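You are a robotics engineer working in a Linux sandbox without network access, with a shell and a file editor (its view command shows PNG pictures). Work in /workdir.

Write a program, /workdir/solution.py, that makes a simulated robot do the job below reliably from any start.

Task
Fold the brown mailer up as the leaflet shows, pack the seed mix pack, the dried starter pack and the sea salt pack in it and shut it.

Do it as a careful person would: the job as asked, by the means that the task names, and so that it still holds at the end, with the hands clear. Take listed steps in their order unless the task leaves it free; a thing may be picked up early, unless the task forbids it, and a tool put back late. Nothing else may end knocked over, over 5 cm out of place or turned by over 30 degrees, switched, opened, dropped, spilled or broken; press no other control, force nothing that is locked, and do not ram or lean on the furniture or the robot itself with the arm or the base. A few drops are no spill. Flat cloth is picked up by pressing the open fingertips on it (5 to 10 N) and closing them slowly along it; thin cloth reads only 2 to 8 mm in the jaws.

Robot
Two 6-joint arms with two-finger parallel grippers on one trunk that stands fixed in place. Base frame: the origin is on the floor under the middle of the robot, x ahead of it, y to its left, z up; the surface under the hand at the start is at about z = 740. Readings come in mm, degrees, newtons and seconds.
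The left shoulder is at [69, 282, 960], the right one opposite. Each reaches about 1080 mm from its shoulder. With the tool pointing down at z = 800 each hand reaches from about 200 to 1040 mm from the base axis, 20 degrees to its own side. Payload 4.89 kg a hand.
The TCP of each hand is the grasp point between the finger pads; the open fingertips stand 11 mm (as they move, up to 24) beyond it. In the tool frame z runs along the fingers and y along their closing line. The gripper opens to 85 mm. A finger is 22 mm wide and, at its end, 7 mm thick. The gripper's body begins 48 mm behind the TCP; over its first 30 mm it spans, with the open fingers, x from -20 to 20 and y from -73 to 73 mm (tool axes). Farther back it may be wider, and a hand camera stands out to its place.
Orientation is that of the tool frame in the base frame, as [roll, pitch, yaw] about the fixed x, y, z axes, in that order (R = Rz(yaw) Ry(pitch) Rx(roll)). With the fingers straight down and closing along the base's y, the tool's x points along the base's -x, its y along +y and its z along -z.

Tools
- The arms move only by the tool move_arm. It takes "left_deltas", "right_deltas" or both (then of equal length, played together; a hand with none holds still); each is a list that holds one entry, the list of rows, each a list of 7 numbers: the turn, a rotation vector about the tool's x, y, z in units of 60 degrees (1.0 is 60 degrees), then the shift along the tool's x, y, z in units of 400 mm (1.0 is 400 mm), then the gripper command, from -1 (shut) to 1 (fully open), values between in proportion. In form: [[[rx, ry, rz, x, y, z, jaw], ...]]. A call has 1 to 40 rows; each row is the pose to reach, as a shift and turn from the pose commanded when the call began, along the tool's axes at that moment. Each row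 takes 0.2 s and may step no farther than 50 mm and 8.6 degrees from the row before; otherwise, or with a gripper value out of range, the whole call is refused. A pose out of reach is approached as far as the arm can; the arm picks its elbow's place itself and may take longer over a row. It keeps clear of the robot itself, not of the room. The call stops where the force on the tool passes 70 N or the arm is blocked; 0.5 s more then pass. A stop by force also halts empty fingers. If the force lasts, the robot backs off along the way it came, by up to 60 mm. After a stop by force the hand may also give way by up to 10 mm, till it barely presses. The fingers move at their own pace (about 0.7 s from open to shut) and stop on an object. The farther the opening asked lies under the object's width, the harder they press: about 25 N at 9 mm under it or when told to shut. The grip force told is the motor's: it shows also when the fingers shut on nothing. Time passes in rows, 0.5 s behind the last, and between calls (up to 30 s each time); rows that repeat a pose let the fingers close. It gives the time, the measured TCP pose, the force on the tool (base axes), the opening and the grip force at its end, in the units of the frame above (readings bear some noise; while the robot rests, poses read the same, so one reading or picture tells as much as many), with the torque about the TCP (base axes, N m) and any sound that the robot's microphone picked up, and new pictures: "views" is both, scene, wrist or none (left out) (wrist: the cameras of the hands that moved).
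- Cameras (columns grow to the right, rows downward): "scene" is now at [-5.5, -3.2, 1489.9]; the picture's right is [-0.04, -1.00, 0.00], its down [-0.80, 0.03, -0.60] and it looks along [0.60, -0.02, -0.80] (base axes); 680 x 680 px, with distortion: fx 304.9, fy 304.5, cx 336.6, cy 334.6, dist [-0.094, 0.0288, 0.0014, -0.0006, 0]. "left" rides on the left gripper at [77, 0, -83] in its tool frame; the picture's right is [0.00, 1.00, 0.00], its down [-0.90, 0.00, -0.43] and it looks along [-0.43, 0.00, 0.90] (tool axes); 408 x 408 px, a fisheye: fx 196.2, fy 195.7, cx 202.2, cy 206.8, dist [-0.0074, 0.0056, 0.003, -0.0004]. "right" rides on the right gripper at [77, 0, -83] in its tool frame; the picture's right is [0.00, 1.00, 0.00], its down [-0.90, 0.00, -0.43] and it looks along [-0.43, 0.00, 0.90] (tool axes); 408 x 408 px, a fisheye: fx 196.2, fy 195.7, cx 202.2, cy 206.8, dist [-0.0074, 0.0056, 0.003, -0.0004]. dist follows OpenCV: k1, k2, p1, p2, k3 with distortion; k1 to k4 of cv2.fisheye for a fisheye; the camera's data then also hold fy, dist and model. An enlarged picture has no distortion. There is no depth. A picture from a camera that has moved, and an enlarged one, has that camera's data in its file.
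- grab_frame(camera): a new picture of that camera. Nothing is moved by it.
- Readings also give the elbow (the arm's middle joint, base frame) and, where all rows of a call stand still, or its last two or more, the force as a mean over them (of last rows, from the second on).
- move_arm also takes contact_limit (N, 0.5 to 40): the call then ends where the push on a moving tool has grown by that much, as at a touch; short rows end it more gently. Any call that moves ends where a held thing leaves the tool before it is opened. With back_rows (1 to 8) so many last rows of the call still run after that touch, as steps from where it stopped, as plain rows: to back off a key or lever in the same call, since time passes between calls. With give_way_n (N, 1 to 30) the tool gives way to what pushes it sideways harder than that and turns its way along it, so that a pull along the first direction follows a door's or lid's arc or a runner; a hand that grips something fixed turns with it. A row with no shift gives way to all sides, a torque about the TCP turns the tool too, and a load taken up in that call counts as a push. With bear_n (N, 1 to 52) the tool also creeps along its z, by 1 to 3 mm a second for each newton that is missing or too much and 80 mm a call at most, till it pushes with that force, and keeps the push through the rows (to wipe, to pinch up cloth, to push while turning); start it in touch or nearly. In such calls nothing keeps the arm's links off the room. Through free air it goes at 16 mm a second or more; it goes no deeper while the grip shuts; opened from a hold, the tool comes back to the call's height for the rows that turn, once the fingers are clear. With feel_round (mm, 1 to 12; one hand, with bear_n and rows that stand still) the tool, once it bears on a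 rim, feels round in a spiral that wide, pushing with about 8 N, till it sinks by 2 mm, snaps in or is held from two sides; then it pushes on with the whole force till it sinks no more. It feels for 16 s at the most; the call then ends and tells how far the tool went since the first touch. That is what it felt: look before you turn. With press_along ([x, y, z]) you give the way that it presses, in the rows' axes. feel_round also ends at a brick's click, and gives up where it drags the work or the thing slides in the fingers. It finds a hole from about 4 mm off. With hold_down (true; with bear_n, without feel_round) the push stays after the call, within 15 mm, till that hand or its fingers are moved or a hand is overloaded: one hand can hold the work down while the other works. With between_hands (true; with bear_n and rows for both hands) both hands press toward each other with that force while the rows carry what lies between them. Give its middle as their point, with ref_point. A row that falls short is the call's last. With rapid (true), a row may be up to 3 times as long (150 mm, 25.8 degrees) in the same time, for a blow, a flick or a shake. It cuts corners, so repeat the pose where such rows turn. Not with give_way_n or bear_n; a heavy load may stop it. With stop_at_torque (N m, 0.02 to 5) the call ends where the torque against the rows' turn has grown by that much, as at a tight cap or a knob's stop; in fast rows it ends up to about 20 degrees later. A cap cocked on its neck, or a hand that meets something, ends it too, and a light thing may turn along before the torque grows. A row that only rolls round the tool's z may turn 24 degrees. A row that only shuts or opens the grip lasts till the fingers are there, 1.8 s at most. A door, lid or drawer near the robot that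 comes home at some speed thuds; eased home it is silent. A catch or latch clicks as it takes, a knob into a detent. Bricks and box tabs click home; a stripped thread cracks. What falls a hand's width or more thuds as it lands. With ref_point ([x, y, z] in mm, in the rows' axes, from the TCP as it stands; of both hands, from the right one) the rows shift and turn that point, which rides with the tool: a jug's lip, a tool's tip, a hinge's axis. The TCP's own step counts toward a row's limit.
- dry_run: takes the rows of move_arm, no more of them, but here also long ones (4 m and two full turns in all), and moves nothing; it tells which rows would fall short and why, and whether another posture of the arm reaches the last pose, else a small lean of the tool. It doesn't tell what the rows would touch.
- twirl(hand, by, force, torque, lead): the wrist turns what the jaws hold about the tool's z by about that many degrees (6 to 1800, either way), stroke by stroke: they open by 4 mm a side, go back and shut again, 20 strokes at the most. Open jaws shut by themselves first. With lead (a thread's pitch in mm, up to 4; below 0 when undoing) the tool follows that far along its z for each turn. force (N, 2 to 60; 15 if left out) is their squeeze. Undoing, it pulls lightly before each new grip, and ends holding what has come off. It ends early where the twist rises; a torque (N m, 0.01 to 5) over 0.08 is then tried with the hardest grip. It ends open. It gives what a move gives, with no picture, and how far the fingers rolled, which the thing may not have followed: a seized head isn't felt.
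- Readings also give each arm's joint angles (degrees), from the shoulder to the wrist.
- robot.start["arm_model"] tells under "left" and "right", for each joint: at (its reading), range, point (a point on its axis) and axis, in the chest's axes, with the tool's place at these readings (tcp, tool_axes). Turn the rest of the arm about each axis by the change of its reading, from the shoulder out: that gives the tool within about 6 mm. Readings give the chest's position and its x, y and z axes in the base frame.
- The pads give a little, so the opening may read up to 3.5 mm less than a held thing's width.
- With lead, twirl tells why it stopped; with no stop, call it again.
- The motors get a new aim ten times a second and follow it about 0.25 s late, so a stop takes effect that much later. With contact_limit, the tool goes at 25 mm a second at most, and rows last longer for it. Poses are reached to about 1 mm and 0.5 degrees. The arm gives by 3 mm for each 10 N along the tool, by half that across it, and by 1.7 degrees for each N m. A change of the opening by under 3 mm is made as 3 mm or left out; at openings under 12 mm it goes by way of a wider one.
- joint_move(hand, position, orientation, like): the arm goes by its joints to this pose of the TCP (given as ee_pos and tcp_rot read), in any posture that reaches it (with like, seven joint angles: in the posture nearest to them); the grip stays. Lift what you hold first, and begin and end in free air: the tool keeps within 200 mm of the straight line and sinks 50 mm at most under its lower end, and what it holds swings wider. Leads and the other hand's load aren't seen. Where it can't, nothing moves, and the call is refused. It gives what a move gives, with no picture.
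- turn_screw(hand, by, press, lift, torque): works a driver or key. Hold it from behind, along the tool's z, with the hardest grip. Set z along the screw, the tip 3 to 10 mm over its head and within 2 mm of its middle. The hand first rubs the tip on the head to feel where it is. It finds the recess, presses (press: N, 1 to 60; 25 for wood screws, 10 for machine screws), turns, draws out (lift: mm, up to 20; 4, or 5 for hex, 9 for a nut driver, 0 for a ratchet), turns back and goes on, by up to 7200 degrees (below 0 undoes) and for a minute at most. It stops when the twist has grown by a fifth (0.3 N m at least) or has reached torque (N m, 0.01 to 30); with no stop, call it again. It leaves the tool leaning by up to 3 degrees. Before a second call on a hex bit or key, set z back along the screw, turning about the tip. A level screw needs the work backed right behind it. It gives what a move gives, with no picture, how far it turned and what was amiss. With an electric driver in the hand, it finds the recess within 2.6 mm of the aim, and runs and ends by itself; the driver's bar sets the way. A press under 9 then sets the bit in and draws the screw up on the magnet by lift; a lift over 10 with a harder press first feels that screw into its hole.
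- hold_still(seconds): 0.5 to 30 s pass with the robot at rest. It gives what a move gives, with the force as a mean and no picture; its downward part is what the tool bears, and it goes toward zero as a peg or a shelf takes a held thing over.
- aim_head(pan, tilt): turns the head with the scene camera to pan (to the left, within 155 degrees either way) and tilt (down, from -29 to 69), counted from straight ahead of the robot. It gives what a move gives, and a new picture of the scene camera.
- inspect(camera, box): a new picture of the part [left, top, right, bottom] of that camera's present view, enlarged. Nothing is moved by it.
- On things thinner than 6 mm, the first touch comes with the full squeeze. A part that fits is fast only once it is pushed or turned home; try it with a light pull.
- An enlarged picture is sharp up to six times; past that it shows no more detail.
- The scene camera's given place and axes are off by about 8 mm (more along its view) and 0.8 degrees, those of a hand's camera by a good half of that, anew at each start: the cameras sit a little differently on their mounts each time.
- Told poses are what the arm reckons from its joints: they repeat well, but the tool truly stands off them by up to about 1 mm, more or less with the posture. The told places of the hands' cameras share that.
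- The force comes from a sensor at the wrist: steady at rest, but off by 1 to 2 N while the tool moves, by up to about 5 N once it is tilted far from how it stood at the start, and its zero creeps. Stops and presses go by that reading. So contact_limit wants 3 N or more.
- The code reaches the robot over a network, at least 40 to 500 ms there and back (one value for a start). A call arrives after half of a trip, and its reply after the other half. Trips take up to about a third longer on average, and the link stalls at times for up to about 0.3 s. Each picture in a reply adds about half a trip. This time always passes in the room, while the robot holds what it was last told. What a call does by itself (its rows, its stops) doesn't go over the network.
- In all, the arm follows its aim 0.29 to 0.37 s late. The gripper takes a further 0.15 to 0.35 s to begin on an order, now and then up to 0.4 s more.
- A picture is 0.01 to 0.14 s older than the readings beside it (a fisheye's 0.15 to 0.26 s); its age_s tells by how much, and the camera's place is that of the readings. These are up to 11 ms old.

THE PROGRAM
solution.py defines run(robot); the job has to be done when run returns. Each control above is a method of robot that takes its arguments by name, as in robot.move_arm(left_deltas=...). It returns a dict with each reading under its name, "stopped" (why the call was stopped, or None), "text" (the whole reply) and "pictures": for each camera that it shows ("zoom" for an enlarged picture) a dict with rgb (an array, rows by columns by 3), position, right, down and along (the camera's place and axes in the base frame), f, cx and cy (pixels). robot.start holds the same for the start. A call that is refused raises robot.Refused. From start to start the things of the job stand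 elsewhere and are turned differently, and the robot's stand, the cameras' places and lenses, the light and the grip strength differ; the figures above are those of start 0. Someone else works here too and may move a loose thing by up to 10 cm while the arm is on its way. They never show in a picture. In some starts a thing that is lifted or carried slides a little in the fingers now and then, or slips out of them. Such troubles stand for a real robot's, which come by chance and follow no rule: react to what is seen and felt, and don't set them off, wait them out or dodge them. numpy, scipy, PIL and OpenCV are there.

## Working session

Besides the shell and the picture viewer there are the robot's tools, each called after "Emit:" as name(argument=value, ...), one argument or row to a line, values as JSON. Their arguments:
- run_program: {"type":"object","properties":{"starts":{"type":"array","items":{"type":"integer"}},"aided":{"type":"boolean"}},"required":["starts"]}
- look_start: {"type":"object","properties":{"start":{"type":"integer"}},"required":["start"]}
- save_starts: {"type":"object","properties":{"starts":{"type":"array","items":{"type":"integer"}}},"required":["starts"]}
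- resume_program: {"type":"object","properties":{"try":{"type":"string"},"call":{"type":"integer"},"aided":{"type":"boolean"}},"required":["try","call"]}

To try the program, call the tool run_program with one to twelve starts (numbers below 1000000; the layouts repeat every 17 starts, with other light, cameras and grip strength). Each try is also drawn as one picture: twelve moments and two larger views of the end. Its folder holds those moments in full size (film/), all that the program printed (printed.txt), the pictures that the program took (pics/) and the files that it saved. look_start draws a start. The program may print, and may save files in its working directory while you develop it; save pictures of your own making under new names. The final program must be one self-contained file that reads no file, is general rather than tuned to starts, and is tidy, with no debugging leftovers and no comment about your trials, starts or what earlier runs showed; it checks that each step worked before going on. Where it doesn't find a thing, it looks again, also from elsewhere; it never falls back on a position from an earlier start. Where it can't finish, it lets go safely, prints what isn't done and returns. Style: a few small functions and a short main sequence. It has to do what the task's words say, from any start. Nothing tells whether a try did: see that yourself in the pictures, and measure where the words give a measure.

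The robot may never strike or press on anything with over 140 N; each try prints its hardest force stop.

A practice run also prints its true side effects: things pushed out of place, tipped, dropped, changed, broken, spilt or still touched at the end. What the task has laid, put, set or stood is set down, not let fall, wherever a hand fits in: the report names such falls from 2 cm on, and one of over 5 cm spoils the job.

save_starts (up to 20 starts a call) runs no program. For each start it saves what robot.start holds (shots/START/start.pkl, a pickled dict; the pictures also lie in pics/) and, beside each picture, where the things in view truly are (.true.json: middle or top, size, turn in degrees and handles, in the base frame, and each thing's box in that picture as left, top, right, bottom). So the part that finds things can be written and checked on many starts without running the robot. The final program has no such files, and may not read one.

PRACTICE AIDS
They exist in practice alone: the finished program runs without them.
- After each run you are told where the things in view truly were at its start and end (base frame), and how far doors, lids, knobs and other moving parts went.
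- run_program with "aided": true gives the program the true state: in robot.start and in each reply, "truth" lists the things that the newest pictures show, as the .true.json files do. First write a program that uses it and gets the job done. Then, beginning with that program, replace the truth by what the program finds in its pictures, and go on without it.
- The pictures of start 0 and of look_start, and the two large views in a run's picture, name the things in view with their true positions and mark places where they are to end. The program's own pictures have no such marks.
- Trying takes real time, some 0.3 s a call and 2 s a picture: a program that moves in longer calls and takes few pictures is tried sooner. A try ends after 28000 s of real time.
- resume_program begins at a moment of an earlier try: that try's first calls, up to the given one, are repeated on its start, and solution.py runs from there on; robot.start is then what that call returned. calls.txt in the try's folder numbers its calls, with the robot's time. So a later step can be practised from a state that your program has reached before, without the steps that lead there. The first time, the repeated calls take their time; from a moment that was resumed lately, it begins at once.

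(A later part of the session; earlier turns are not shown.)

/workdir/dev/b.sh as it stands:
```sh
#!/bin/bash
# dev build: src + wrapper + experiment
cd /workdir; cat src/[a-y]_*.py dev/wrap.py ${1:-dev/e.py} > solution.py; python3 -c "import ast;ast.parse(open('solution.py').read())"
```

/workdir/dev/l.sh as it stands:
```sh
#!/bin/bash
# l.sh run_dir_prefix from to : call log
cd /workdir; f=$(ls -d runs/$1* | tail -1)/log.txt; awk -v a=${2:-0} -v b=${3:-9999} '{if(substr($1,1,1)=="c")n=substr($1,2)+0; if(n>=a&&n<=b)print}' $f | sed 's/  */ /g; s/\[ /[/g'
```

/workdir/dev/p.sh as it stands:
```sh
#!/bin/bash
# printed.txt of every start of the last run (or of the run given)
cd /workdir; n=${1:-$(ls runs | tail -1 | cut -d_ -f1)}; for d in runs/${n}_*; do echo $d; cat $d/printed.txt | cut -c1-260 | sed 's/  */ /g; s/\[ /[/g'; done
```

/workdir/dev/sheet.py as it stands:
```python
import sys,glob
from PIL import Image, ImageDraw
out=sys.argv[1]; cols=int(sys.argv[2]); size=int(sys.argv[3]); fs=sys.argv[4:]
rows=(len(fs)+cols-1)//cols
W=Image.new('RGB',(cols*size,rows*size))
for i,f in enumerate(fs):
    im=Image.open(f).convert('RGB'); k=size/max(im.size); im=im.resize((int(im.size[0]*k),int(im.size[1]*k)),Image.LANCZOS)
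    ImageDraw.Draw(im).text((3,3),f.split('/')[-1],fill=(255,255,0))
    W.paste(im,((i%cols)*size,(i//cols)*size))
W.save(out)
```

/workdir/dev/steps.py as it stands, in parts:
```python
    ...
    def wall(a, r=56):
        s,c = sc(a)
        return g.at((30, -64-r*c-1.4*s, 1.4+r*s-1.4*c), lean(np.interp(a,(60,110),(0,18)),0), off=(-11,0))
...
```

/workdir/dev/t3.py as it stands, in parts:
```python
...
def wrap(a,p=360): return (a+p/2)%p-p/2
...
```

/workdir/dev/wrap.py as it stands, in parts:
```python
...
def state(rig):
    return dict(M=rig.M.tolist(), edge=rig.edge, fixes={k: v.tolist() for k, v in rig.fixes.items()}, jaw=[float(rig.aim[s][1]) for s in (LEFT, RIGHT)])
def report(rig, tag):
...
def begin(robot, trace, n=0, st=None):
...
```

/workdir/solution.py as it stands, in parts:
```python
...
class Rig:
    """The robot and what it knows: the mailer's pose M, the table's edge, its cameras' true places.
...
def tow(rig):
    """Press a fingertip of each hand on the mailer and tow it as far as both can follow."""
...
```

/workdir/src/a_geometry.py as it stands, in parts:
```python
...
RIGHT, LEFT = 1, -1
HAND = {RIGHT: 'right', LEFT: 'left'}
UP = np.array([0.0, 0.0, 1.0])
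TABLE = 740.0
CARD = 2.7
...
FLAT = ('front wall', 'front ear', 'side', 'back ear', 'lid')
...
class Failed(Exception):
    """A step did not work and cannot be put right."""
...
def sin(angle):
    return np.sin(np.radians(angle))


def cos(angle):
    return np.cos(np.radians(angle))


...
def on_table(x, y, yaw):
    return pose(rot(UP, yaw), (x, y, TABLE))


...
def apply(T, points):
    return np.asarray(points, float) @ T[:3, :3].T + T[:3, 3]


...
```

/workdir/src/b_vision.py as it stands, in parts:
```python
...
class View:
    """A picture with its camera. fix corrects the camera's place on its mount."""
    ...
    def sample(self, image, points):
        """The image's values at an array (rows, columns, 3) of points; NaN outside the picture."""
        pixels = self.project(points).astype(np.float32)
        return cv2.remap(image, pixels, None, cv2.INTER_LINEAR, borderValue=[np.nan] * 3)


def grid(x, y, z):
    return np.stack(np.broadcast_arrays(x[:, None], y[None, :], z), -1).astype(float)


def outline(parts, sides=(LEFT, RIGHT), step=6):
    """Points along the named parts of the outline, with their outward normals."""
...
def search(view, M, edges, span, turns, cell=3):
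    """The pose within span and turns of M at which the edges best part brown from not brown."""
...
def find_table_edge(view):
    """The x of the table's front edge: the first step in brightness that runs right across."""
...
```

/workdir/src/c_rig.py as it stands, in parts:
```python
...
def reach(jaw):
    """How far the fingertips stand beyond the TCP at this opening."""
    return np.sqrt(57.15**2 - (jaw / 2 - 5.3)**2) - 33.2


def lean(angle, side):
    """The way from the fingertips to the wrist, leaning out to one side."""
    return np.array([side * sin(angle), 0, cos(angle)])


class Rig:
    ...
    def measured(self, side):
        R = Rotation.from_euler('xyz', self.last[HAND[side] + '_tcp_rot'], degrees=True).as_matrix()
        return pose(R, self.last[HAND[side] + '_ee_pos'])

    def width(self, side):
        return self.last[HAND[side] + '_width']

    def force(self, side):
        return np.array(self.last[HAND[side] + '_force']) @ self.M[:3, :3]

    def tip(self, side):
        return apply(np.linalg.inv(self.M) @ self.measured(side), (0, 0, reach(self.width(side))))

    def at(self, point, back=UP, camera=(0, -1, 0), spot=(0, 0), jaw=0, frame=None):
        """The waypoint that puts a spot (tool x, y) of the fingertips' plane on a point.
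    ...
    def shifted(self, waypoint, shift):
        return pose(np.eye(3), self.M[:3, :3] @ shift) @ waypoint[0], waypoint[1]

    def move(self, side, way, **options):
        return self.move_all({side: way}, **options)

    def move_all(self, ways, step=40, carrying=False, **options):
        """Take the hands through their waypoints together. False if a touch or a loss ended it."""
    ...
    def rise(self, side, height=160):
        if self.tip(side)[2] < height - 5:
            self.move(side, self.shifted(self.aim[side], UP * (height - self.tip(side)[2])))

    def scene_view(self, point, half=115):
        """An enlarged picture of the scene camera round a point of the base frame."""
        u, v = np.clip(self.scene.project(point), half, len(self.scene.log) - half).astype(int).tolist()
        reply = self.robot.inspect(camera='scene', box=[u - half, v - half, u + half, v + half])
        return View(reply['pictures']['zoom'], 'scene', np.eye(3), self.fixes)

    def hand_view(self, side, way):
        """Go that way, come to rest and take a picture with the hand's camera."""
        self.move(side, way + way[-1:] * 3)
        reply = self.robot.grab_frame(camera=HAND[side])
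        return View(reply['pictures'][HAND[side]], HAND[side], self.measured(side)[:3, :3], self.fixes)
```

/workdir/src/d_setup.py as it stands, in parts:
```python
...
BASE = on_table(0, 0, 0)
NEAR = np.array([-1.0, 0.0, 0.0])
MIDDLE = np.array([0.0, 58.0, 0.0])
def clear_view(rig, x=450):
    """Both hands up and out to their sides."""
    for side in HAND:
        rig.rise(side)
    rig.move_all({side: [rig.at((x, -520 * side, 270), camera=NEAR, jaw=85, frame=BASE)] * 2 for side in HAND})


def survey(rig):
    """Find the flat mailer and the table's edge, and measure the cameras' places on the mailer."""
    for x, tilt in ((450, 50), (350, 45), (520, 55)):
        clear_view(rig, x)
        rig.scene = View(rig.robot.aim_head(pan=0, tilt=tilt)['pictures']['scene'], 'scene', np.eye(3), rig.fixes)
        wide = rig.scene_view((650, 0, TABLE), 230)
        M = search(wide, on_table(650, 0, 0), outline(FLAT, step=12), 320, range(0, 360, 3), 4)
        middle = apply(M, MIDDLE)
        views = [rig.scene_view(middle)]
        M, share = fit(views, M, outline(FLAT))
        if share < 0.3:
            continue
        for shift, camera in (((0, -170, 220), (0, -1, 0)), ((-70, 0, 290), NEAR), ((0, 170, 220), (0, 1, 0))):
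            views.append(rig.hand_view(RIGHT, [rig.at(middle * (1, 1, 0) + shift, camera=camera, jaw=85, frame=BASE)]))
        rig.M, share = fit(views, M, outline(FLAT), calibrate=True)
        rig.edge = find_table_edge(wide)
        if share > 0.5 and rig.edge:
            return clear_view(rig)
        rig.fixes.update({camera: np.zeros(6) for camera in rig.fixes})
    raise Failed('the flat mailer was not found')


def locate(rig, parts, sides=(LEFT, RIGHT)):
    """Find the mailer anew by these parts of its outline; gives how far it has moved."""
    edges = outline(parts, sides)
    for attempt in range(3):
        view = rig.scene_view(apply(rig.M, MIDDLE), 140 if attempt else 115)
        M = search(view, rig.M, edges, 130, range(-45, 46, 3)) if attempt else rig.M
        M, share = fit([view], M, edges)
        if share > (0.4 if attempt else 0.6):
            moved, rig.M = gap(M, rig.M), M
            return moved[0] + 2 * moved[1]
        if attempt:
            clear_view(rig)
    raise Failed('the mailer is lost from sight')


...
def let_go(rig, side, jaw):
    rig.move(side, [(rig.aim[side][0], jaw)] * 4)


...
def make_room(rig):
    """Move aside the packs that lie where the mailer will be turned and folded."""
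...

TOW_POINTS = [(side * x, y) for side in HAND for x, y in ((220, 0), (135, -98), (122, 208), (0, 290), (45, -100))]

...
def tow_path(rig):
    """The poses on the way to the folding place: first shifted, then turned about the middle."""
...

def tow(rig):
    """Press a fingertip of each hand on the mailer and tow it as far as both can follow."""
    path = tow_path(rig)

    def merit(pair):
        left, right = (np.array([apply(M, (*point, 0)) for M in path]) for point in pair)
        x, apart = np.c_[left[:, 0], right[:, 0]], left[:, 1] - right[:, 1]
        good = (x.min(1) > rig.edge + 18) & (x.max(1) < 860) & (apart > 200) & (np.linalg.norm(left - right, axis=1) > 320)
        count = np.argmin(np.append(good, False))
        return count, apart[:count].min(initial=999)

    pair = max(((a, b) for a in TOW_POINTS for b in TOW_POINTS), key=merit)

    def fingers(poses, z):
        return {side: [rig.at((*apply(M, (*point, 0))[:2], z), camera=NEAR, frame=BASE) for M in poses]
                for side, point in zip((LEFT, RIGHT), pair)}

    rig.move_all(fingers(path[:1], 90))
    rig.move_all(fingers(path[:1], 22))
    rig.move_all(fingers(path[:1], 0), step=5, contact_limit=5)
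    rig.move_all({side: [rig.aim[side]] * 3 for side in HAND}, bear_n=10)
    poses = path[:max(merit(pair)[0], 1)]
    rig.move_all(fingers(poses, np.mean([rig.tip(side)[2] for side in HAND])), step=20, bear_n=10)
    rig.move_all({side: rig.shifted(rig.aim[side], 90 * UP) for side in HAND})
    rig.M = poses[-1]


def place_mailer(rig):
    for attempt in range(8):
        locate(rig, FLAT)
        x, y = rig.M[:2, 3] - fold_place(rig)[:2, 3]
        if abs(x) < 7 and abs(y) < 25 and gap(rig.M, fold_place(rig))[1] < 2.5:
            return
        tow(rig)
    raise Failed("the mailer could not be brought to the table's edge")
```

```bash
cd /workdir && dev/p.sh
```

```text
runs/046_start12
c20 t28 survey true in M [-0. -1.9] 0.5 tilt 0 |
400.0 {'scene': [12.63, -3.88, -11.07, 0.21, 0.65, -0.07], 'left': [0.0, 0.0, 0.0, 0.0, 0.0, 0.0], 'right': [-5.69, -3.6, 4.64, 0.1, 0.55, -0.3]}
c33 t42 pick(-1, 'seed mix') -> True true in M [0. -2.] 0.2 tilt 0 |
c50 t65 pick(-1, 'dried starter') -> True true in M [0. -1.9] 0.2 tilt 0 |
c59 t74 make_room true in M [0.2 -1.9] 0.5 tilt 0 |
c67 t85 tow true in M [8. -1.] 0.5 tilt 0 |
c69 t85 place_mailer true in M [-0.2 -2.2] 0.4 tilt 0 |
runs/046_start2
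 !! c9 right hand out of reach, approached as far as the arm can: row 9 (row 9: joint 3 at its end (1 is at the shoulder); short by 6.0 mm and 2.0 degrees)
c10 t16 survey RAISED a move fell short: out of reach true in M [-163. 689.] -143.8 tilt 0 |
Traceback (most recent call last):
 File "solution.py", line 627, in run
 survey(rig); print(rig.edge, {k: np.round(v, 2).tolist() for k, v in rig.fixes.items()})
 ~~~~~~^^^^^
 File "solution.py", line 610, in g
 try: r = f(rig, *a, **k)
 ~^^^^^^^^^^^^^^
 File "solution.py", line 388, in survey
 views.append(rig.hand_view(RIGHT, [rig.at(middle * (1, 1, 0) + shift, camera=camera, jaw=85, frame=BASE)]))
 ~~~~~~~~~~~~~^^^^^^^^^^^^^^^^^^^^^^^^^^^^^^^^^^^^^^^^^^^^^^^^^^^^^^^^^^^^^^^^^^^^^^^^^^^^^^^^
 File "solution.py", line 356, in hand_view
 self.move(side, way + way[-1:] * 3)
 ~~~~~~~~~^^^^^^^^^^^^^^^^^^^^^^^^^^
 File "solution.py", line 303, in move
 return self.move_all({side: way}, **options)
 ~~~~~~~~~~~~~^^^^^^^^^^^^^^^^^^^^^^^^
 File "solution.py", line 322, in move_all
 raise Failed('a move fell short: ' + (stopped or 'out of reach'))
<run_path>.Failed: a move fell short: out of reach
```

```bash
cd /workdir && python3 - <<'E'
s=open('src/d_setup.py').read()
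a=s.index('def survey'); b=s.index('def locate')
s=s[:a]+'''def calibrate(rig):
    """Measure the cameras' true places on the flat mailer, seen with each hand turned three ways."""
    x, y, _ = apply(rig.M, MIDDLE)
    views, before = [rig.scene_view((x, y, TABLE))], dict(rig.fixes)
    for side in HAND:
        for back, out, turn in ((0, 220, -1), (70, 70, 0), (0, -80, 1)):
            point = min(x, 720) - back, -side * max(out - side * y, -80), 200
            camera = (0, side * turn, 0) if turn else NEAR
            views.append(rig.hand_view(side, [rig.at(point, camera=camera, jaw=85, frame=BASE)]))
        clear_view(rig)
    M, share = fit(views, rig.M, outline(FLAT), calibrate=True)
    if share > 0.4:
        rig.M = M
    else:
        rig.fixes.update(before)
    return share > 0.4


def survey(rig):
    """Find the flat mailer and the table's edge."""
    for x, tilt in ((450, 50), (350, 45), (520, 55)):
        clear_view(rig, x)
        rig.scene = View(rig.robot.aim_head(pan=0, tilt=tilt)['pictures']['scene'], 'scene', np.eye(3), rig.fixes)
        wide = rig.scene_view((650, 0, TABLE), 230)
        M = search(wide, on_table(650, 0, 0), outline(FLAT, step=12), 320, range(0, 360, 3), 4)
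        rig.M, share = fit([wide], M, outline(FLAT))
        if share > 0.25 and calibrate(rig):
            rig.edge = find_table_edge(wide)
            if rig.edge:
                return
    raise Failed('the flat mailer was not found')


'''+s[b:]
open('src/d_setup.py','w').write(s)
E
cat > src/e_fold.py <<'E'
# ---------------------------------------------------------------- folding the box

def park(rig, side):
    rig.rise(side)
    rig.move(side, rig.at((side * 230, 0, 170), lean(10, side)))


def hold(rig, side, point, parts, force=30, back=UP, jaw=60):
    """Pin the mailer to the table with one hand, and see where it lies now."""
    for attempt in range(3):
        rig.rise(side)
        rig.move(side, [rig.at((*point, z), back, jaw=jaw) for z in (160, 14)])
        rig.move(side, rig.at((*point, -1), back, jaw=jaw), step=3, contact_limit=3)
        down = (-rig.aim[side][0][2, :3]).tolist()
        rig.move(side, [rig.aim[side]] * 4, bear_n=force, hold_down=True, press_along=down)
        if locate(rig, parts) < 12:
            return
    raise Failed('the mailer could not be held down')


def feel_edge(rig, side, start, inward, on_top):
    """Feel for the card's edge from just outside it; gives where it was met, relative to start."""
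    rig.move(side, rig.shifted(start, -7 * inward + 6 * on_top * UP))
    if on_top:
        rig.move(side, rig.shifted(start, -7 * inward - 4 * UP), step=2, contact_limit=3)
    free = rig.force(side)
    for depth in np.arange(-3.4, 8, 1.4):
        height = rig.aim[side][0][2, 3] - start[0][2, 3]
        rig.move(side, [rig.shifted(start, depth * inward + height * UP)] * 3, step=2,
                 **({'bear_n': 1.5} if on_top else {}))
        if (free - rig.force(side)) @ inward > 3:
            break
    return (rig.measured(side) - start[0])[:3, 3] @ rig.M[:3, :3]


def pry(rig, side, start, inward, length, top=60, on_top=True):
    """Lift a flat panel by friction on its cut edge, along its arc. Gives where its edge was."""
    inward = np.array(inward, float)
    for attempt in range(3):
        found = feel_edge(rig, side, start, inward, on_top)

        def arc(angle, push=2):
            return rig.shifted(start, found + length * inward + (length - push) * (sin(angle) * UP - cos(angle) * inward))

        rig.move(side, [arc(0, 1.4)] * 2 + [arc(angle) for angle in (5, 14, 25, 37, 49, 60) if angle <= top])
        lifted = rig.force(side) @ (sin(top) * UP - cos(top) * inward) > 2
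        if on_top or not lifted:
            rig.move(side, rig.shifted(rig.aim[side], -(length * (1 - cos(top)) + 14) * inward))
        if lifted:
            break
    return found


def lies_flat(rig, x, y):
    """Whether there is still card at this place of the flat mailer."""
    view = rig.scene_view(apply(rig.M, MIDDLE))
    patch = np.arange(-6.0, 7, 3)
    brown = view.sample(view.brown, apply(rig.M, grid(x + patch, y + patch, CARD)))
    return np.nanmedian(brown) > np.percentile(view.brown, 20) + 0.3


def crease_back_ear(rig, side):
    """Fold a back ear right over, so that it springs back to about upright."""
    def finger(x, z, tilt=0):
        return rig.at((side * x, 96, z), lean(tilt, side), (side, 0, 0), (-11, 0))

    up = [finger(106.4 + 59 * cos(a), max(3, 59 * sin(a) - 16)) for a in range(20, 91, 10)]
    over = [finger(105 + 45 * cos(a) + 1.4 * sin(a), 1.4 + 45 * sin(a) - 1.4 * cos(a), (a - 90) / 4)
            for a in (*range(100, 161, 10), 168)]
    for attempt in range(3):
        rig.rise(side, 100)
        rig.move(side, finger(175, 100))
        pry(rig, side, finger(164, 0), (-side, 0, 0), 59)
        rig.move(side, [finger(172, 12), finger(170, 3)] + up + over, step=10)
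        rig.move(side, over[::-1] + [finger(125, 45), finger(135, 45)], step=12)
        park(rig, side)
        if not lies_flat(rig, side * 150, 85):
            return
    raise Failed('a back ear would not come up')


def crease_front_wall(rig):
    """Lift the front wall where it juts over the table's edge and fold it well past upright."""
    def finger(y, z):
        return rig.at((30, y, z), spot=(-11, 0))

    def on_wall(a):
        point = 30, -64 - 56 * cos(a) - 1.4 * sin(a), 1.4 + 56 * sin(a) - 1.4 * cos(a)
        return rig.at(point, lean(np.interp(a, (60, 110), (0, 18)), RIGHT), spot=(-11, 0))

    for attempt in range(3):
        rig.move(RIGHT, [rig.shifted(finger(-150, 120), (150, 0, 0)), finger(-150, 80), finger(-145, 10)])
        hinge = -63 + pry(rig, RIGHT, finger(-135, -13), (0, 1, 0), 71, 25, on_top=False)[1]
        up = [finger(hinge - 71 * cos(a), min(56, 71 * sin(a) - 15)) for a in range(30, 81, 5)]
        rig.move(RIGHT, up + [on_wall(a) for a in (*range(100, 146, 10), 146)], step=8)
        rig.move(RIGHT, [on_wall(a) for a in range(146, 89, -10)] + [finger(-100, 50)], step=10)
        park(rig, RIGHT)
        if not lies_flat(rig, 60, -120):
            return
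    raise Failed('the front wall would not come up')


def crease_front_ear(rig, side):
    """Sweep a front ear inward and squeeze it against the standing front wall."""
    def jaws(x, pad, jaw, z=42):
        return rig.at((side * x, -64 + pad - jaw / 2, z), lean(18, side), (side, 0, 0), jaw=jaw)

    rig.rise(side, 100)
    rig.move(side, [jaws(150, -55, 0, 100), jaws(150, -55, 0)])
    rig.move(side, [jaws(150, -20, 0), jaws(152, 3, 0), jaws(141, 20, 0)] + [jaws(141, 20, 50)] * 4
             + [jaws(80, 20, 50)], step=10)
    closing = [jaws(80, 10 + 2 * i, 10 + 8 * i) for i in range(4, 0, -1)]
    rig.move(side, closing + [jaws(80, 10, 11)] * 5)
    rig.move(side, closing[::-1] + [jaws(80, 20, 50)] * 4 + [jaws(140, 20, 50), jaws(145, 20, 50, 100)], step=10)


def crease_side(rig, side):
    """Lift a side panel and fold it past upright, so that it stays off the table."""
    def finger(x, z, tilt=45):
        return rig.at((side * x, 0, z), lean(tilt, side), spot=(0, side * 7.25))

    for attempt in range(3):
        rig.rise(side)
        rig.move(side, rig.at((side * 270, 0, 110)))
        pry(rig, side, finger(255, 0, 0), (-side, 0, 0), 72)
        rig.move(side, [finger(270, 40, 38), finger(266, 11, 38), finger(240, 11, 38), finger(225, 30, 42),
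                        finger(196, 84), finger(152, 112), finger(105, 118), finger(75, 108)], step=10)
        rig.move(side, [finger(105, 120), finger(152, 112), finger(200, 90), finger(250, 90), finger(250, 150)], step=20)
        if not lies_flat(rig, side * 245, -40):
            return
    raise Failed('a side wall would not come up')


def stand_walls(rig):
    """Draw the back wall up with the left hand and hold both walls upright by their left ears."""
    def jaws(y, z, tilt, jaw=85, spot=42.5):
        return rig.at((-103, y, z), lean(8, LEFT) + (0, sin(tilt), 0), (-1, 0, 0), (0, spot), jaw)

    rig.rise(LEFT)
    rig.move(LEFT, [jaws(142, 110, 12), jaws(142, 28, 12)])
    rig.move(LEFT, [jaws(64 + 67.6 * cos(a) - 27 * sin(a), 1.4 + 67.6 * sin(a) + 27 * cos(a), 12)
                    for a in range(0, 86, 5)], step=8)
    rig.move(LEFT, [jaws(0, 72, 0, 85, 0)] * 2, step=3)
    for jaw in (70, 55, 40):
        rig.move(LEFT, [jaws((85 - jaw) / 18, 83.5 - reach(jaw), 0, jaw, 0)] * 4)


def roll_side(rig, side):
    """Roll a side panel over the ears and down inside the box."""
    def jaws(x, z, tilt=45, jaw=64):
        return rig.at((side * x, 0, z), lean(tilt, side), spot=(0, side * jaw / 2), jaw=jaw)

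    rig.rise(side)
    rig.move(side, [jaws(250, 200), jaws(245, 90)])
    rig.move(side, [jaws(202, 81), jaws(157, 108), jaws(110, 115), jaws(85, 110, 46), jaws(68, 101, 46),
                    jaws(59, 89, 37), jaws(55, 77, 27, 63), jaws(57, 62, 18, 56), jaws(63, 50, 11, 48)], step=9)


def lock_side(rig, side):
    """Squeeze the doubled wall together and press it down till its tabs are home."""
    def jaws(z, jaw):
        return rig.at((side * 110, 0, z), spot=(0, -side * jaw / 2), jaw=jaw)

    def shut(z):
        return [(jaws(z, 9)[0], 0)] * 3

    stages = (42, 44), (35, 38), (28, 32), (22, 28), (22, 22), (22, 16), (22, 10)
    rig.move(side, [jaws(*stage) for stage in stages for _ in range(3)] + shut(22))
    for z in (12, 20, 10, 18):
        if rig.width(side) > 11:
            rig.move(side, shut(z))
    rig.move(side, [jaws(10, 12)] * 5)
    rig.move(side, [jaws(z, 12) for z in (6, 3, 0, -3, -3, -3)])
    rig.move(side, [jaws(-3, 24)] * 4)
    rig.move(side, jaws(22, 24))


def clamp_side(rig, side):
    rig.move(side, [rig.at((side * 104.5, 0, 22), jaw=20)] + [rig.at((side * 104.5, 0, 22))] * 5)


def fold_box(rig):
    for side in (RIGHT, LEFT):
        hold(rig, -side, (-side * 30, 100), FLAT[:3] + FLAT[4:])
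        crease_back_ear(rig, side)
        park(rig, -side)
    hold(rig, LEFT, (-25, 30), ('side', 'lid'), 35, (0, sin(30), cos(30)), 85)
    crease_front_wall(rig)
    locate(rig, ('side', 'lid'))
    crease_front_ear(rig, RIGHT)
    park(rig, RIGHT)
    park(rig, LEFT)
    hold(rig, RIGHT, (25, 30), ('side', 'lid'), 35, (0, sin(30), cos(30)), 85)
    crease_front_ear(rig, LEFT)
    park(rig, LEFT)
    park(rig, RIGHT)
    hold(rig, LEFT, (-20, 0), ('side', 'lid'))
    crease_side(rig, RIGHT)
    park(rig, LEFT)
    hold(rig, RIGHT, (25, 0), ('lid',), 35)
    stand_walls(rig)
    roll_side(rig, RIGHT)
    lock_side(rig, RIGHT)
    clamp_side(rig, RIGHT)
    crease_side(rig, LEFT)
    roll_side(rig, LEFT)
    lock_side(rig, LEFT)
    let_go(rig, RIGHT, 24)
    for side in HAND:
        park(rig, side)


E
cat >> dev/wrap.py <<'E'
import pickle
_calibrate = calibrate
def calibrate(rig):
    global fit
    keep = fit
    def spy(views, M, edges, calibrate=False):
        if calibrate: pickle.dump(dict(views=[(v.picture, v.camera, v.mount[:3, :3]) for v in views], M=M, truth=getattr(rig.robot, 'truth', None)), open('calib%d.pkl' % rig.robot.n, 'wb'))
        return keep(views, M, edges, calibrate)
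    fit = spy
    try: return _calibrate(rig)
    finally: fit = keep
E
cat > dev/e.py <<'E'
def run(robot):
    rig = begin(robot, 'calibrate make_room tow crease_back_ear crease_front_wall crease_front_ear crease_side stand_walls roll_side lock_side fold_box')
    try:
        survey(rig); make_room(rig); place_mailer(rig); clear_view(rig); calibrate(rig)
        for side in HAND: park(rig, side)
        fold_box(rig)
    except Failed as e: print('FAILED', e)
E
dev/b.sh
```

```text
(no output)
```

Emit:
run_program(
  starts=[2],
  aided=true,
)

```text
start 2: the program ran to its end; ended at 73 s after 47 calls; force stops 1, the hardest at 70 N; side effects: kit box front is still touched; picture: runs/047_start2/film.png
truly, at the start (base frame, mm): brown mailer middle [689.0, 163.0, 741.0], turned 126.0 degrees; seed mix pack middle [760.0, 433.0, 748.0], turned -134.0 degrees; brown mailer inside top [686.0, 161.0, 743.0], turned 126.0 degrees; dried starter pack middle [639.0, 492.0, 748.0], turned 89.0 degrees; sea salt pack middle [631.0, -284.0, 748.0], turned -17.0 degrees; brown mailer left lid wing middle [602.0, -53.0, 741.0], turned to 0.0 degrees (shut 90.0, open 0.0); brown mailer right inner wall middle [558.0, 342.0, 741.0], turned to 0.0 degrees (shut 90.0, open 0.0); brown mailer tuck flap middle [453.0, -9.0, 741.0], turned to -0.0 degrees (shut 90.0, open 0.0); brown mailer lid middle [530.0, 47.0, 741.0], turned to -0.0 degrees (shut 90.0, open 0.0); brown mailer left back ear middle [689.0, -2.0, 741.0], turned to 0.0 degrees (shut 90.0, open 0.0); brown mailer right wall top middle [581.0, 311.0, 741.0], turned to 0.0 degrees (shut 90.0, open 0.0); brown mailer back wall middle [608.0, 105.0, 741.0], turned to -0.0 degrees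 (shut 90.0, open 0.0); brown mailer right outer wall middle [604.0, 280.0, 741.0], turned to 0.0 degrees (shut 90.0, open 0.0); brown mailer right front ear middle [689.0, 329.0, 741.0], turned to -0.0 degrees (shut 90.0, open 0.0); brown mailer right lid wing middle [456.0, 147.0, 741.0], turned to 0.0 degrees (shut 90.0, open 0.0); brown mailer left outer wall middle [774.0, 47.0, 741.0], turned to 0.0 degrees (shut 90.0, open 0.0)
truly, at the end (base frame, mm): brown mailer middle [607.0, 70.0, 742.0], turned 147.0 degrees; seed mix pack middle [760.0, 433.0, 748.0], turned -134.0 degrees; brown mailer inside top [605.0, 67.0, 743.0], turned 147.0 degrees; dried starter pack middle [639.0, 492.0, 748.0], turned 89.0 degrees; sea salt pack middle [620.0, -371.0, 748.0], turned 0.0 degrees; brown mailer front wall middle [661.0, 153.0, 741.0], turned to 0.0 degrees (shut 90.0, open 0.0); brown mailer left lid wing middle [603.0, -163.0, 742.0], turned to 0.0 degrees (shut 90.0, open 0.0); brown mailer right front ear middle [548.0, 225.0, 742.0], turned to 0.1 degrees (shut 90.0, open 0.0); brown mailer left back ear middle [666.0, -85.0, 742.0], turned to 0.0 degrees (shut 90.0, open 0.0); brown mailer right outer wall middle [486.0, 149.0, 742.0], turned to 0.0 degrees (shut 90.0, open 0.0); brown mailer right wall top middle [454.0, 170.0, 742.0], turned to -0.0 degrees (shut 90.0, open 0.0); brown mailer left wall top middle [760.0, -29.0, 742.0], turned to -0.0 degrees (shut 90.0, open 0.0); brown mailer left front ear middle [773.0, 80.0, 742.0], turned to 0.1 degrees (shut 90.0, open 0.0); brown mailer lid middle [499.0, -95.0, 741.0], turned to -0.0 degrees (shut 90.0, open 0.0); brown mailer left inner wall middle [792.0, -50.0, 742.0], turned to 0.0 degrees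 (shut 90.0, open 0.0); brown mailer left outer wall middle [728.0, -8.0, 742.0], turned to 0.0 degrees (shut 90.0, open 0.0)
truly, parts that move: brown mailer left lid wing turns from 90 (shut) to 0 (open) degrees: 0 at the start, 0 to 0 on the way, 0 at the end; brown mailer right inner wall turns from 90 (shut) to 0 (open) degrees: 0 at the start, 0 to 0 on the way, -0 at the end; brown mailer tuck flap turns from 90 (shut) to 0 (open) degrees: -0 at the start, -0 to -0 on the way, 0 at the end; brown mailer lid turns from 90 (shut) to 0 (open) degrees: -0 at the start, -0 to -0 on the way, -0 at the end; brown mailer left back ear turns from 90 (shut) to 0 (open) degrees: 0 at the start, 0 to 0 on the way, 0 at the end; brown mailer right wall top turns from 90 (shut) to 0 (open) degrees: 0 at the start, 0 to 0 on the way, -0 at the end; brown mailer back wall turns from 90 (shut) to 0 (open) degrees: -0 at the start, -0 to -0 on the way, -0 at the end; brown mailer right outer wall turns from 90 (shut) to 0 (open) degrees: 0 at the start, 0 to 0 on the way, 0 at the end
c19 t36 calibrate -> True true in M [-1.3 -0.3] -0.0 tilt 0 |
c40 t60 make_room true in M [-1.2 -0.3] -0.0 tilt 0 |
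c47 t73 tow RAISED a move fell short: stopped in row 17 (right hand): the force on the tool passed its limit at 70 N (the readings are from true in M [-28.2 120.7] 21.0 tilt 0 |
FAILED a move fell short: stopped in row 17 (right hand): the force on the tool passed its limit at 70 N (the readings are from after the stop); the commanded pose is now the measured one
```

```bash
cd /workdir && dev/l.sh 047 38 47; python3 dev/sheet.py pics/s.png 3 500 $(ls runs/047_start2/film/* | tail -3)
```

```text
c40 t60 make_room true in M [-1.2 -0.3] -0.0 tilt 0 |
 fit [688. 163.8] 126.0 share 1.00
c42 t65 l n14 goal [45. -100. 90.] at [45.6 -99.4 88.4] w0.0 F[-0.4 -0.1 0.4] 
c42 t65 r n14 goal [-122. 208. 90.] at [-121.5 207.6 89.8] w0.0 F[-0.6 0.2 -0.3] 
c43 t66 l n2 goal [45. -100. 22.] at [45.3 -99.2 22.2] w0.0 F[0.1 -0.4 0.1] 
c43 t66 r n2 goal [-122. 208. 22.] at [-122.2 208.3 22.6] w0.0 F[0.4 0.3 0.3] 
c44 t68 l n5 cont=5 goal [45. -100. -0.] at [45.5 -99.4 3. ] w0.0 F[0.4 -1. 0.2] the force on the tool changed by as much
c44 t68 r n5 cont=5 goal [-122. 208. -0.] at [-121.9 207.8 4.1] w0.0 F[0. -0.1 -0.4] the force on the tool changed by as much
c45 t69 r n3 bear=10 goal [-121.9 207.8 4.1] at [-122.1 207.6 2. ] w0.0 F[0.1 3.2 11.3] 
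c45 t69 l n3 bear=10 goal [45.5 -99.4 3. ] at [45.3 -99.9 2.7] w0.0 F[2.3 1.4 9.8] 
c46 t73 l n24 bear=10 goal [84.6 185.2 2.3] at [47. 62.5 3.6] w0.0 F[-0.2 0.4 -0.6] : the force on the tool passed its limit
c46 t73 r n24 bear=10 goal [-248.8 77.5 2.3] at [-263.4 224.9 -0.4] w0.0 F[0.3 0.2 0.2] : the force on the tool passed its limit
c47 t73 tow RAISED a move fell short: stopped in row 17 (right hand): the force on the tool passed its limit at 70 N (the readings are from true in M [-28.2 120.7] 21.0 tilt 0 |
```

View /workdir/pics/s.png

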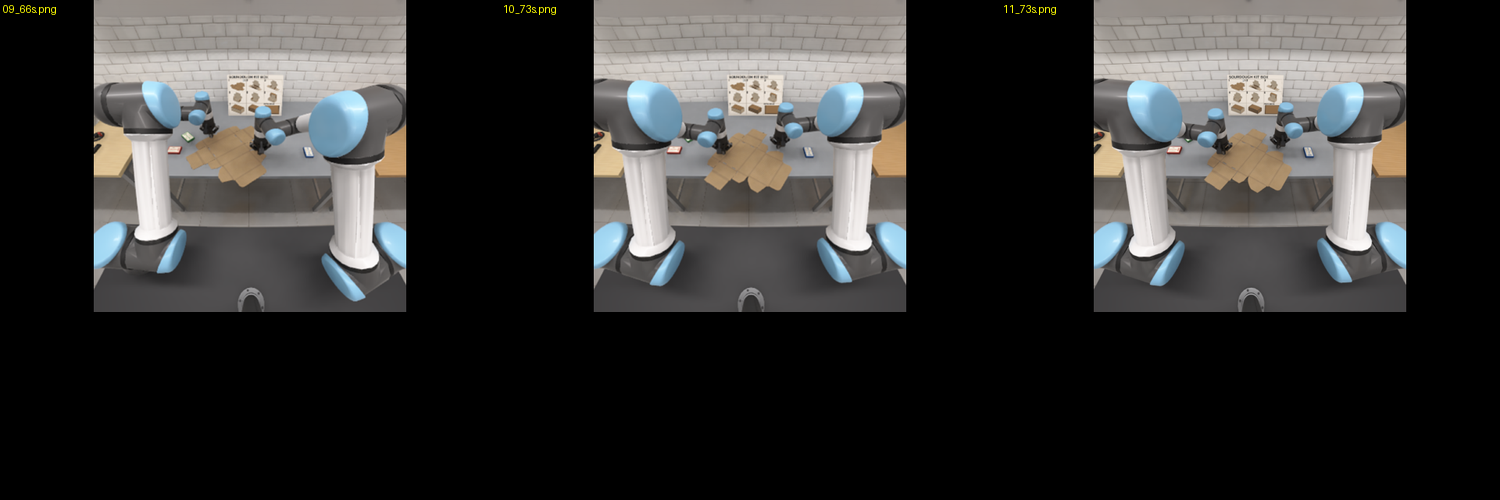

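```bash
cd /workdir && cat > dev/r.sh <<'E'
#!/bin/bash
# r.sh run_prefix call : dev build that resumes with the state saved at that call (use begin(robot, trace, *RESUME))
cd /workdir; f=$(ls -d runs/$1* | tail -1)/state.txt; st=$(awk -v n=$2 '$1==n' $f | tail -1 | cut -d' ' -f2-)
[ -z "$st" ] && echo NO STATE && exit 1
dev/b.sh; echo "RESUME = $2, json.loads('''$st''')" >> solution.py
E
chmod +x dev/r.sh
cat > dev/e.py <<'E'
def run(robot):
    rig = begin(robot, 'tow', *RESUME)
    old = Rig.move_all
    def pieces(self, ways, **o):
        if o.get('step') == 20:
            n = len(ways[LEFT])
            for i in range(0, n, 2):
                old(self, {s: w[i:i+2] for s, w in ways.items()}, **o)
                if i % 4 == 0: report(self, 'piece')
            return True
        return old(self, ways, **o)
    Rig.move_all = pieces
    try: tow(rig)
    except Failed as e: print('FAILED', e)
E
dev/r.sh 047 40
```

```text
(no output)
```

Emit:
resume_program(
  try="047_start2",
  call=40,
  aided=true,
)

```text
start 2: the program ran to its end; ended at 85 s after 25 calls; force stops 0; side effects: none; picture: runs/048_start2/film.png
truly, at the start (base frame, mm): brown mailer middle [689.0, 163.0, 741.0], turned 126.0 degrees; seed mix pack middle [760.0, 433.0, 748.0], turned -134.0 degrees; brown mailer inside top [686.0, 161.0, 743.0], turned 126.0 degrees; dried starter pack middle [639.0, 492.0, 748.0], turned 89.0 degrees; sea salt pack middle [631.0, -284.0, 748.0], turned -17.0 degrees; brown mailer left lid wing middle [602.0, -53.0, 741.0], turned to 0.0 degrees (shut 90.0, open 0.0); brown mailer right inner wall middle [558.0, 342.0, 741.0], turned to 0.0 degrees (shut 90.0, open 0.0); brown mailer tuck flap middle [453.0, -9.0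, 741.0], turned to -0.0 degrees (shut 90.0, open 0.0); brown mailer lid middle [530.0, 47.0, 741.0], turned to -0.0 degrees (shut 90.0, open 0.0); brown mailer left back ear middle [689.0, -2.0, 741.0], turned to 0.0 degrees (shut 90.0, open 0.0); brown mailer right wall top middle [581.0, 311.0, 741.0], turned to 0.0 degrees (shut 90.0, open 0.0); brown mailer back wall middle [608.0, 105.0, 741.0], turned to -0.0 degrees (shut 90.0, open 0.0); brown mailer right outer wall middle [604.0, 280.0, 741.0], turned to 0.0 degrees (shut 90.0, open 0.0); brown mailer right front ear middle [689.0, 329.0, 741.0], turned to -0.0 degrees (shut 90.0, open 0.0); brown mailer right lid wing middle [456.0, 147.0, 741.0], turned to 0.0 degrees (shut 90.0, open 0.0); brown mailer left outer wall middle [774.0, 47.0, 741.0], turned to 0.0 degrees (shut 90.0, open 0.0)
truly, at the end (base frame, mm): brown mailer middle [557.0, 51.0, 742.0], turned 164.0 degrees; seed mix pack middle [760.0, 433.0, 748.0], turned -134.0 degrees; brown mailer inside top [556.0, 47.0, 743.0], turned 164.0 degrees; dried starter pack middle [639.0, 492.0, 748.0], turned 89.0 degrees; sea salt pack middle [620.0, -371.0, 748.0], turned 0.0 degrees; brown mailer right front ear middle [456.0, 183.0, 742.0], turned to 0.1 degrees (shut 90.0, open 0.0); brown mailer left inner wall middle [769.0, -11.0, 742.0], turned to -0.0 degrees (shut 90.0, open 0.0); brown mailer right outer wall middle [419.0, 91.0, 742.0], turned to 0.0 degrees (shut 90.0, open 0.0); brown mailer left wall top middle [732.0, 0.0, 742.0], turned to 0.0 degrees (shut 90.0, open 0.0); brown mailer front wall middle [585.0, 146.0, 742.0], turned to 0.1 degrees (shut 90.0, open 0.0); brown mailer right wall top middle [381.0, 102.0, 742.0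], turned to -0.0 degrees (shut 90.0, open 0.0); brown mailer left back ear middle [658.0, -81.0, 742.0], turned to 0.1 degrees (shut 90.0, open 0.0); brown mailer left outer wall middle [695.0, 10.0, 742.0], turned to 0.0 degrees (shut 90.0, open 0.0); brown mailer right inner wall middle [344.0, 113.0, 741.0], turned to -0.0 degrees (shut 90.0, open 0.0); brown mailer right back ear middle [401.0, -6.0, 742.0], turned to 0.0 degrees (shut 90.0, open 0.0); brown mailer back wall middle [529.0, -45.0, 742.0], turned to -0.0 degrees (shut 90.0, open 0.0)
truly, parts that move: brown mailer left lid wing turns from 90 (shut) to 0 (open) degrees: 0 at the start, -0.1 to 0 on the way, 0 at the end; brown mailer right inner wall turns from 90 (shut) to 0 (open) degrees: 0 at the start, 0 to 0 on the way, -0 at the end; brown mailer tuck flap turns from 90 (shut) to 0 (open) degrees: -0 at the start, -0 to -0 on the way, 0 at the end; brown mailer lid turns from 90 (shut) to 0 (open) degrees: -0 at the start, -0 to -0 on the way, -0 at the end; brown mailer left back ear turns from 90 (shut) to 0 (open) degrees: 0 at the start, 0 to 0.1 on the way, 0.1 at the end; brown mailer right wall top turns from 90 (shut) to 0 (open) degrees: 0 at the start, 0 to 0 on the way, -0 at the end; brown mailer back wall turns from 90 (shut) to 0 (open) degrees: -0 at the start, -0 to -0 on the way, -0 at the end; brown mailer right outer wall turns from 90 (shut) to 0 (open) degrees: 0 at the start, 0 to 0 on the way, 0 at the end
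c47 t70 piece true in M [-11.   11.7] -0.0 tilt 0 |
c50 t73 piece true in M [-53.   69.5] -0.0 tilt 0 |
c53 t75 piece true in M [-64.9  99.1] 6.0 tilt 0 |
c56 t78 piece true in M [-43.  105.5] 19.0 tilt 0 |
c59 t80 piece true in M [-21.8 134.6] 24.0 tilt 0 |
c62 t82 piece true in M [-13.9 165.9] 28.7 tilt 0 |
c65 t85 tow true in M [14.2 -5.2] -41.7 tilt 0 |
```

```bash
cd /workdir && dev/l.sh 048 45 | cut -c1-130
```

```text
c45 t69 r n3 bear=10 goal [-122.2 207.8 3.1] at [-122.2 207.7 2.2] w0.0 F[0. 3.1 11.1] 
c45 t69 l n3 bear=10 goal [45.1 -99.6 3.1] at [45.1 -99.7 2.8] w0.0 F[2.3 1.2 10.2] 
c46 t70 l n2 bear=10 goal [33.7 -84. 2.5] at [34.8 -86.7 2.9] w0.0 F[3.2 -2.4 10.8] 
c46 t70 r n2 bear=10 goal [-133.3 224. 2.5] at [-132.8 221.7 2.3] w0.0 F[2.3 -3. 9.4] 
c47 t70 piece true in M [-11. 11.7] -0.0 tilt 0 |
c48 t72 l n3 bear=10 goal [11.2 -52. 2.5] at [10.5 -52.2 3.1] w0.0 F[2. -3.2 7.1] 
c48 t72 r n3 bear=10 goal [-155.8 256. 2.5] at [-155.3 256.2 2.2] w0.0 F[2. -2.9 8.8] 
c49 t73 l n2 bear=10 goal [-11.4 -20. 2.5] at [-11.2 -19.9 2.8] w0.0 F[1.9 -2.5 8.8] 
c49 t73 r n2 bear=10 goal [-178.4 288. 2.5] at [-179.1 287.4 2.4] w0.0 F[2. -3.3 7.6] 
c50 t73 piece true in M [-53. 69.5] -0.0 tilt 0 |
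c51 t74 l n2 bear=10 goal [-33.9 11.9 2.5] at [-34.2 12. 3. ] w0.0 F[1.5 -3.8 7.5] 
c51 t74 r n2 bear=10 goal [-200.9 319.9 2.5] at [-200.6 320.4 2.5] w0.0 F[2.3 -2.6 10.6] 
c52 t75 l n2 bear=10 goal [-7.4 22.1 2.5] at [-10.9 23.6 2.9] w0.0 F[-4.6 -1.4 10. ] 
c52 t75 r n2 bear=10 goal [-225. 296.6 2.5] at [-224.5 299. 2.3] w0.0 F[3.8 4.4 12.5] 
c53 t75 piece true in M [-64.9 99.1] 6.0 tilt 0 |
c54 t77 l n2 bear=10 goal [17.1 36.6 2.5] at [17.4 35.8 2.6] w0.0 F[-5.9 -0.6 10.7] 
c54 t77 r n2 bear=10 goal [-244.6 269.6 2.5] at [-244.7 269.5 2.3] w0.0 F[2.6 3.6 10. ] 
c55 t78 l n2 bear=10 goal [38.6 55.2 2.5] at [39.8 55. 3. ] w0.0 F[-3.2 -1.6 9.8] 
c55 t78 r n2 bear=10 goal [-259.3 239.5 2.5] at [-260.2 239.4 2.2] w0.0 F[2.5 4.3 10.6] 
c56 t78 piece true in M [-43. 105.5] 19.0 tilt 0 |
c57 t79 l n2 bear=10 goal [56.7 77.2 2.5] at [56.5 76. 2.9] w0.0 F[-0.1 -1.7 14.8] 
c57 t79 r n2 bear=10 goal [-268.6 207.4 2.5] at [-268.3 207.5 -0.7] w0.0 F[-0.4 1.4 2.1] 
c58 t80 l n2 bear=10 goal [70.6 101.9 2.5] at [71.1 102.4 3. ] w0.0 F[-2. -3.6 8.5] 
c58 t80 r n2 bear=10 goal [-272.2 174.1 2.5] at [-273.1 174.2 -0.7] w0.0 F[0.3 5.6 8.6] 
c59 t80 piece true in M [-21.8 134.6] 24.0 tilt 0 |
c60 t81 l n2 bear=10 goal [80.1 128.7 2.5] at [80.1 128.6 3. ] w0.0 F[-1.1 -3.3 6.9] 
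c60 t81 r n2 bear=10 goal [-270.1 140.7 2.5] at [-269.9 140.5 -0.6] w0.0 F[-0.4 5.2 8.9] 
c61 t82 l n2 bear=10 goal [84.8 156.8 2.5] at [85.4 156.6 3.1] w0.0 F[0.1 -4.6 8.1] 
c61 t82 r n2 bear=10 goal [-262.1 108.2 2.5] at [-262.2 108.2 -0.8] w0.0 F[-1.9 4.1 8.2] 
c62 t82 piece true in M [-13.9 165.9] 28.7 tilt 0 |
c63 t84 l n2 bear=10 goal [84.6 185.2 2.5] at [84.7 185.2 2.9] w0.0 F[0.4 -3.7 9.3] 
c63 t84 r n2 bear=10 goal [-248.8 77.5 2.5] at [-249.1 77.8 -0.6] w0.0 F[-2.9 5.5 8.2] 
c64 t85 r n3 goal [-249.1 77.8 89.4] at [-248.2 77.3 86.5] w0.0 F[0. -0.1 -0.7] 
c64 t85 l n3 goal [84.7 185.2 92.9] at [85.3 186.4 88.4] w0.0 F[0.1 -0.2 -0.8] 
c65 t85 tow true in M [14.2 -5.2] -41.7 tilt 0 |
```

```bash
cd /workdir && python3 - <<'E'
s=open('src/d_setup.py').read()
s=s.replace("((220, 0), (135, -98), (122, 208), (0, 290), (45, -100))]","((220, 0), (135, -98), (122, 208), (0, 290))]")
a=s.index('def tow(rig)'); b=s.index('def place_mailer')
s=s[:a]+'''def tow(rig):
    """Press a fingertip of each hand on the mailer and tow it a stretch of its way."""
    path = tow_path(rig)[:9]

    def merit(pair):
        left, right = (np.array([apply(M, (*point, 0)) for M in path]) for point in pair)
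        x = np.c_[left[:, 0], right[:, 0]]
        good = (x.min(1) > rig.edge + 18) & (x.max(1) < 860) & (left[:, 1] - right[:, 1] > 220)
        return np.argmin(np.append(good, False)), np.linalg.norm(left[0] - right[0])

    pair = max(((a, b) for a in TOW_POINTS for b in TOW_POINTS), key=merit)
    points = dict(zip((LEFT, RIGHT), pair))
    poses = path[:max(merit(pair)[0], 1)]

    def finger(side, M, z):
        return rig.at((*apply(M, (*points[side], 0))[:2], z), camera=NEAR, frame=BASE)

    rig.move_all({side: [finger(side, rig.M, z) for z in (90, 22)] for side in HAND})
    rig.move_all({side: finger(side, rig.M, 0) for side in HAND}, step=5, contact_limit=5)
    rig.move_all({side: [rig.aim[side]] * 3 for side in HAND}, bear_n=12)
    rig.move_all({side: [finger(side, M, rig.tip(side)[2]) for M in poses] for side in HAND}, step=20)
    rig.move_all({side: rig.shifted(rig.aim[side], 90 * UP) for side in HAND})
    rig.M = poses[-1]
    return pair


'''+s[b:]
s=s.replace("for attempt in range(8):\n        locate(rig, FLAT)\n        x, y","for attempt in range(16):\n        locate(rig, FLAT)\n        x, y")
open('src/d_setup.py','w').write(s)
E
cat > dev/e.py <<'E'
def run(robot):
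    rig = begin(robot, 'calibrate make_room tow crease_back_ear crease_front_wall crease_front_ear crease_side stand_walls roll_side lock_side fold_box', *RESUME)
    try:
        place_mailer(rig); clear_view(rig); calibrate(rig)
        for side in HAND: park(rig, side)
        fold_box(rig)
    except Failed as e: print('FAILED', e)
E
dev/r.sh 047 40
```

```text
(no output)
```

Emit:
resume_program(
  try="047_start2",
  call=40,
  aided=true,
)

```text
start 2: the program crashed; ended at 73 s after 7 calls; force stops 0; side effects: none; picture: runs/049_start2/film.png
truly, at the start (base frame, mm): brown mailer middle [689.0, 163.0, 741.0], turned 126.0 degrees; seed mix pack middle [760.0, 433.0, 748.0], turned -134.0 degrees; brown mailer inside top [686.0, 161.0, 743.0], turned 126.0 degrees; dried starter pack middle [639.0, 492.0, 748.0], turned 89.0 degrees; sea salt pack middle [631.0, -284.0, 748.0], turned -17.0 degrees; brown mailer left lid wing middle [602.0, -53.0, 741.0], turned to 0.0 degrees (shut 90.0, open 0.0); brown mailer right inner wall middle [558.0, 342.0, 741.0], turned to 0.0 degrees (shut 90.0, open 0.0); brown mailer tuck flap middle [453.0, -9.0, 741.0], turned to -0.0 degrees (shut 90.0, open 0.0); brown mailer lid middle [530.0, 47.0, 741.0], turned to -0.0 degrees (shut 90.0, open 0.0); brown mailer left back ear middle [689.0, -2.0, 741.0], turned to 0.0 degrees (shut 90.0, open 0.0); brown mailer right wall top middle [581.0, 311.0, 741.0], turned to 0.0 degrees (shut 90.0, open 0.0); brown mailer back wall middle [608.0, 105.0, 741.0], turned to -0.0 degrees (shut 90.0, open 0.0); brown mailer right outer wall middle [604.0, 280.0, 741.0], turned to 0.0 degrees (shut 90.0, open 0.0); brown mailer right front ear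 middle [689.0, 329.0, 741.0], turned to -0.0 degrees (shut 90.0, open 0.0); brown mailer right lid wing middle [456.0, 147.0, 741.0], turned to 0.0 degrees (shut 90.0, open 0.0); brown mailer left outer wall middle [774.0, 47.0, 741.0], turned to 0.0 degrees (shut 90.0, open 0.0)
truly, at the end (base frame, mm): brown mailer middle [654.0, 53.0, 742.0], turned 128.0 degrees; seed mix pack middle [760.0, 433.0, 748.0], turned -134.0 degrees; brown mailer inside top [651.0, 51.0, 743.0], turned 128.0 degrees; dried starter pack middle [639.0, 492.0, 748.0], turned 89.0 degrees; sea salt pack middle [620.0, -371.0, 748.0], turned 0.0 degrees; brown mailer left inner wall middle [791.0, -121.0, 742.0], turned to 0.0 degrees (shut 90.0, open 0.0); brown mailer right inner wall middle [518.0, 227.0, 742.0], turned to 0.1 degrees (shut 90.0, open 0.0); brown mailer left wall top middle [767.0, -91.0, 742.0], turned to -0.0 degrees (shut 90.0, open 0.0); brown mailer right wall top middle [541.0, 197.0, 742.0], turned to -0.1 degrees (shut 90.0, open 0.0); brown mailer left outer wall middle [743.0, -60.0, 742.0], turned to -0.0 degrees (shut 90.0, open 0.0); brown mailer right outer wall middle [565.0, 166.0, 742.0], turned to 0.0 degrees (shut 90.0, open 0.0); brown mailer right back ear middle [494.0, 98.0, 742.0], turned to 0.0 degrees (shut 90.0, open 0.0); brown mailer left back ear middle [660.0, -113.0, 742.0], turned to 0.0 degrees (shut 90.0, open 0.0); brown mailer left front ear middle [814.0, 9.0, 742.0], turned to 0.0 degrees (shut 90.0, open 0.0); brown mailer right front ear middle [649.0, 219.0, 742.0], turned to 0.0 degrees (shut 90.0, open 0.0); brown mailer right lid wing middle [422.0, 28.0, 742.0], turned to 0.0 degrees (shut 90.0, open 0.0)
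truly, parts that move: brown mailer left lid wing turns from 90 (shut) to 0 (open) degrees: 0 at the start, 0 to 0 on the way, 0 at the end; brown mailer right inner wall turns from 90 (shut) to 0 (open) degrees: 0 at the start, 0 to 0.1 on the way, 0.1 at the end; brown mailer tuck flap turns from 90 (shut) to 0 (open) degrees: -0 at the start, -0 to -0 on the way, -0 at the end; brown mailer lid turns from 90 (shut) to 0 (open) degrees: -0 at the start, -0 to -0 on the way, -0 at the end; brown mailer left back ear turns from 90 (shut) to 0 (open) degrees: 0 at the start, 0 to 0 on the way, 0 at the end; brown mailer right wall top turns from 90 (shut) to 0 (open) degrees: 0 at the start, -0.1 to 0 on the way, -0.1 at the end; brown mailer back wall turns from 90 (shut) to 0 (open) degrees: -0 at the start, -0 to -0 on the way, -0 at the end; brown mailer right outer wall turns from 90 (shut) to 0 (open) degrees: 0 at the start, 0 to 0 on the way, 0 at the end
Traceback (most recent call last):
  File "solution.py", line 861, in run
    place_mailer(rig); clear_view(rig); calibrate(rig)
    ~~~~~~~~~~~~^^^^^
  File "solution.py", line 564, in place_mailer
    tow(rig)
    ~~~^^^^^
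  File "solution.py", line 835, in g
    report(rig, label + ('' if r is None or isinstance(r, np.ndarray) else ' -> %s' % r)); return r
                                                                           ~~~~~~~~~^~~
TypeError: not all arguments converted during string formatting
```

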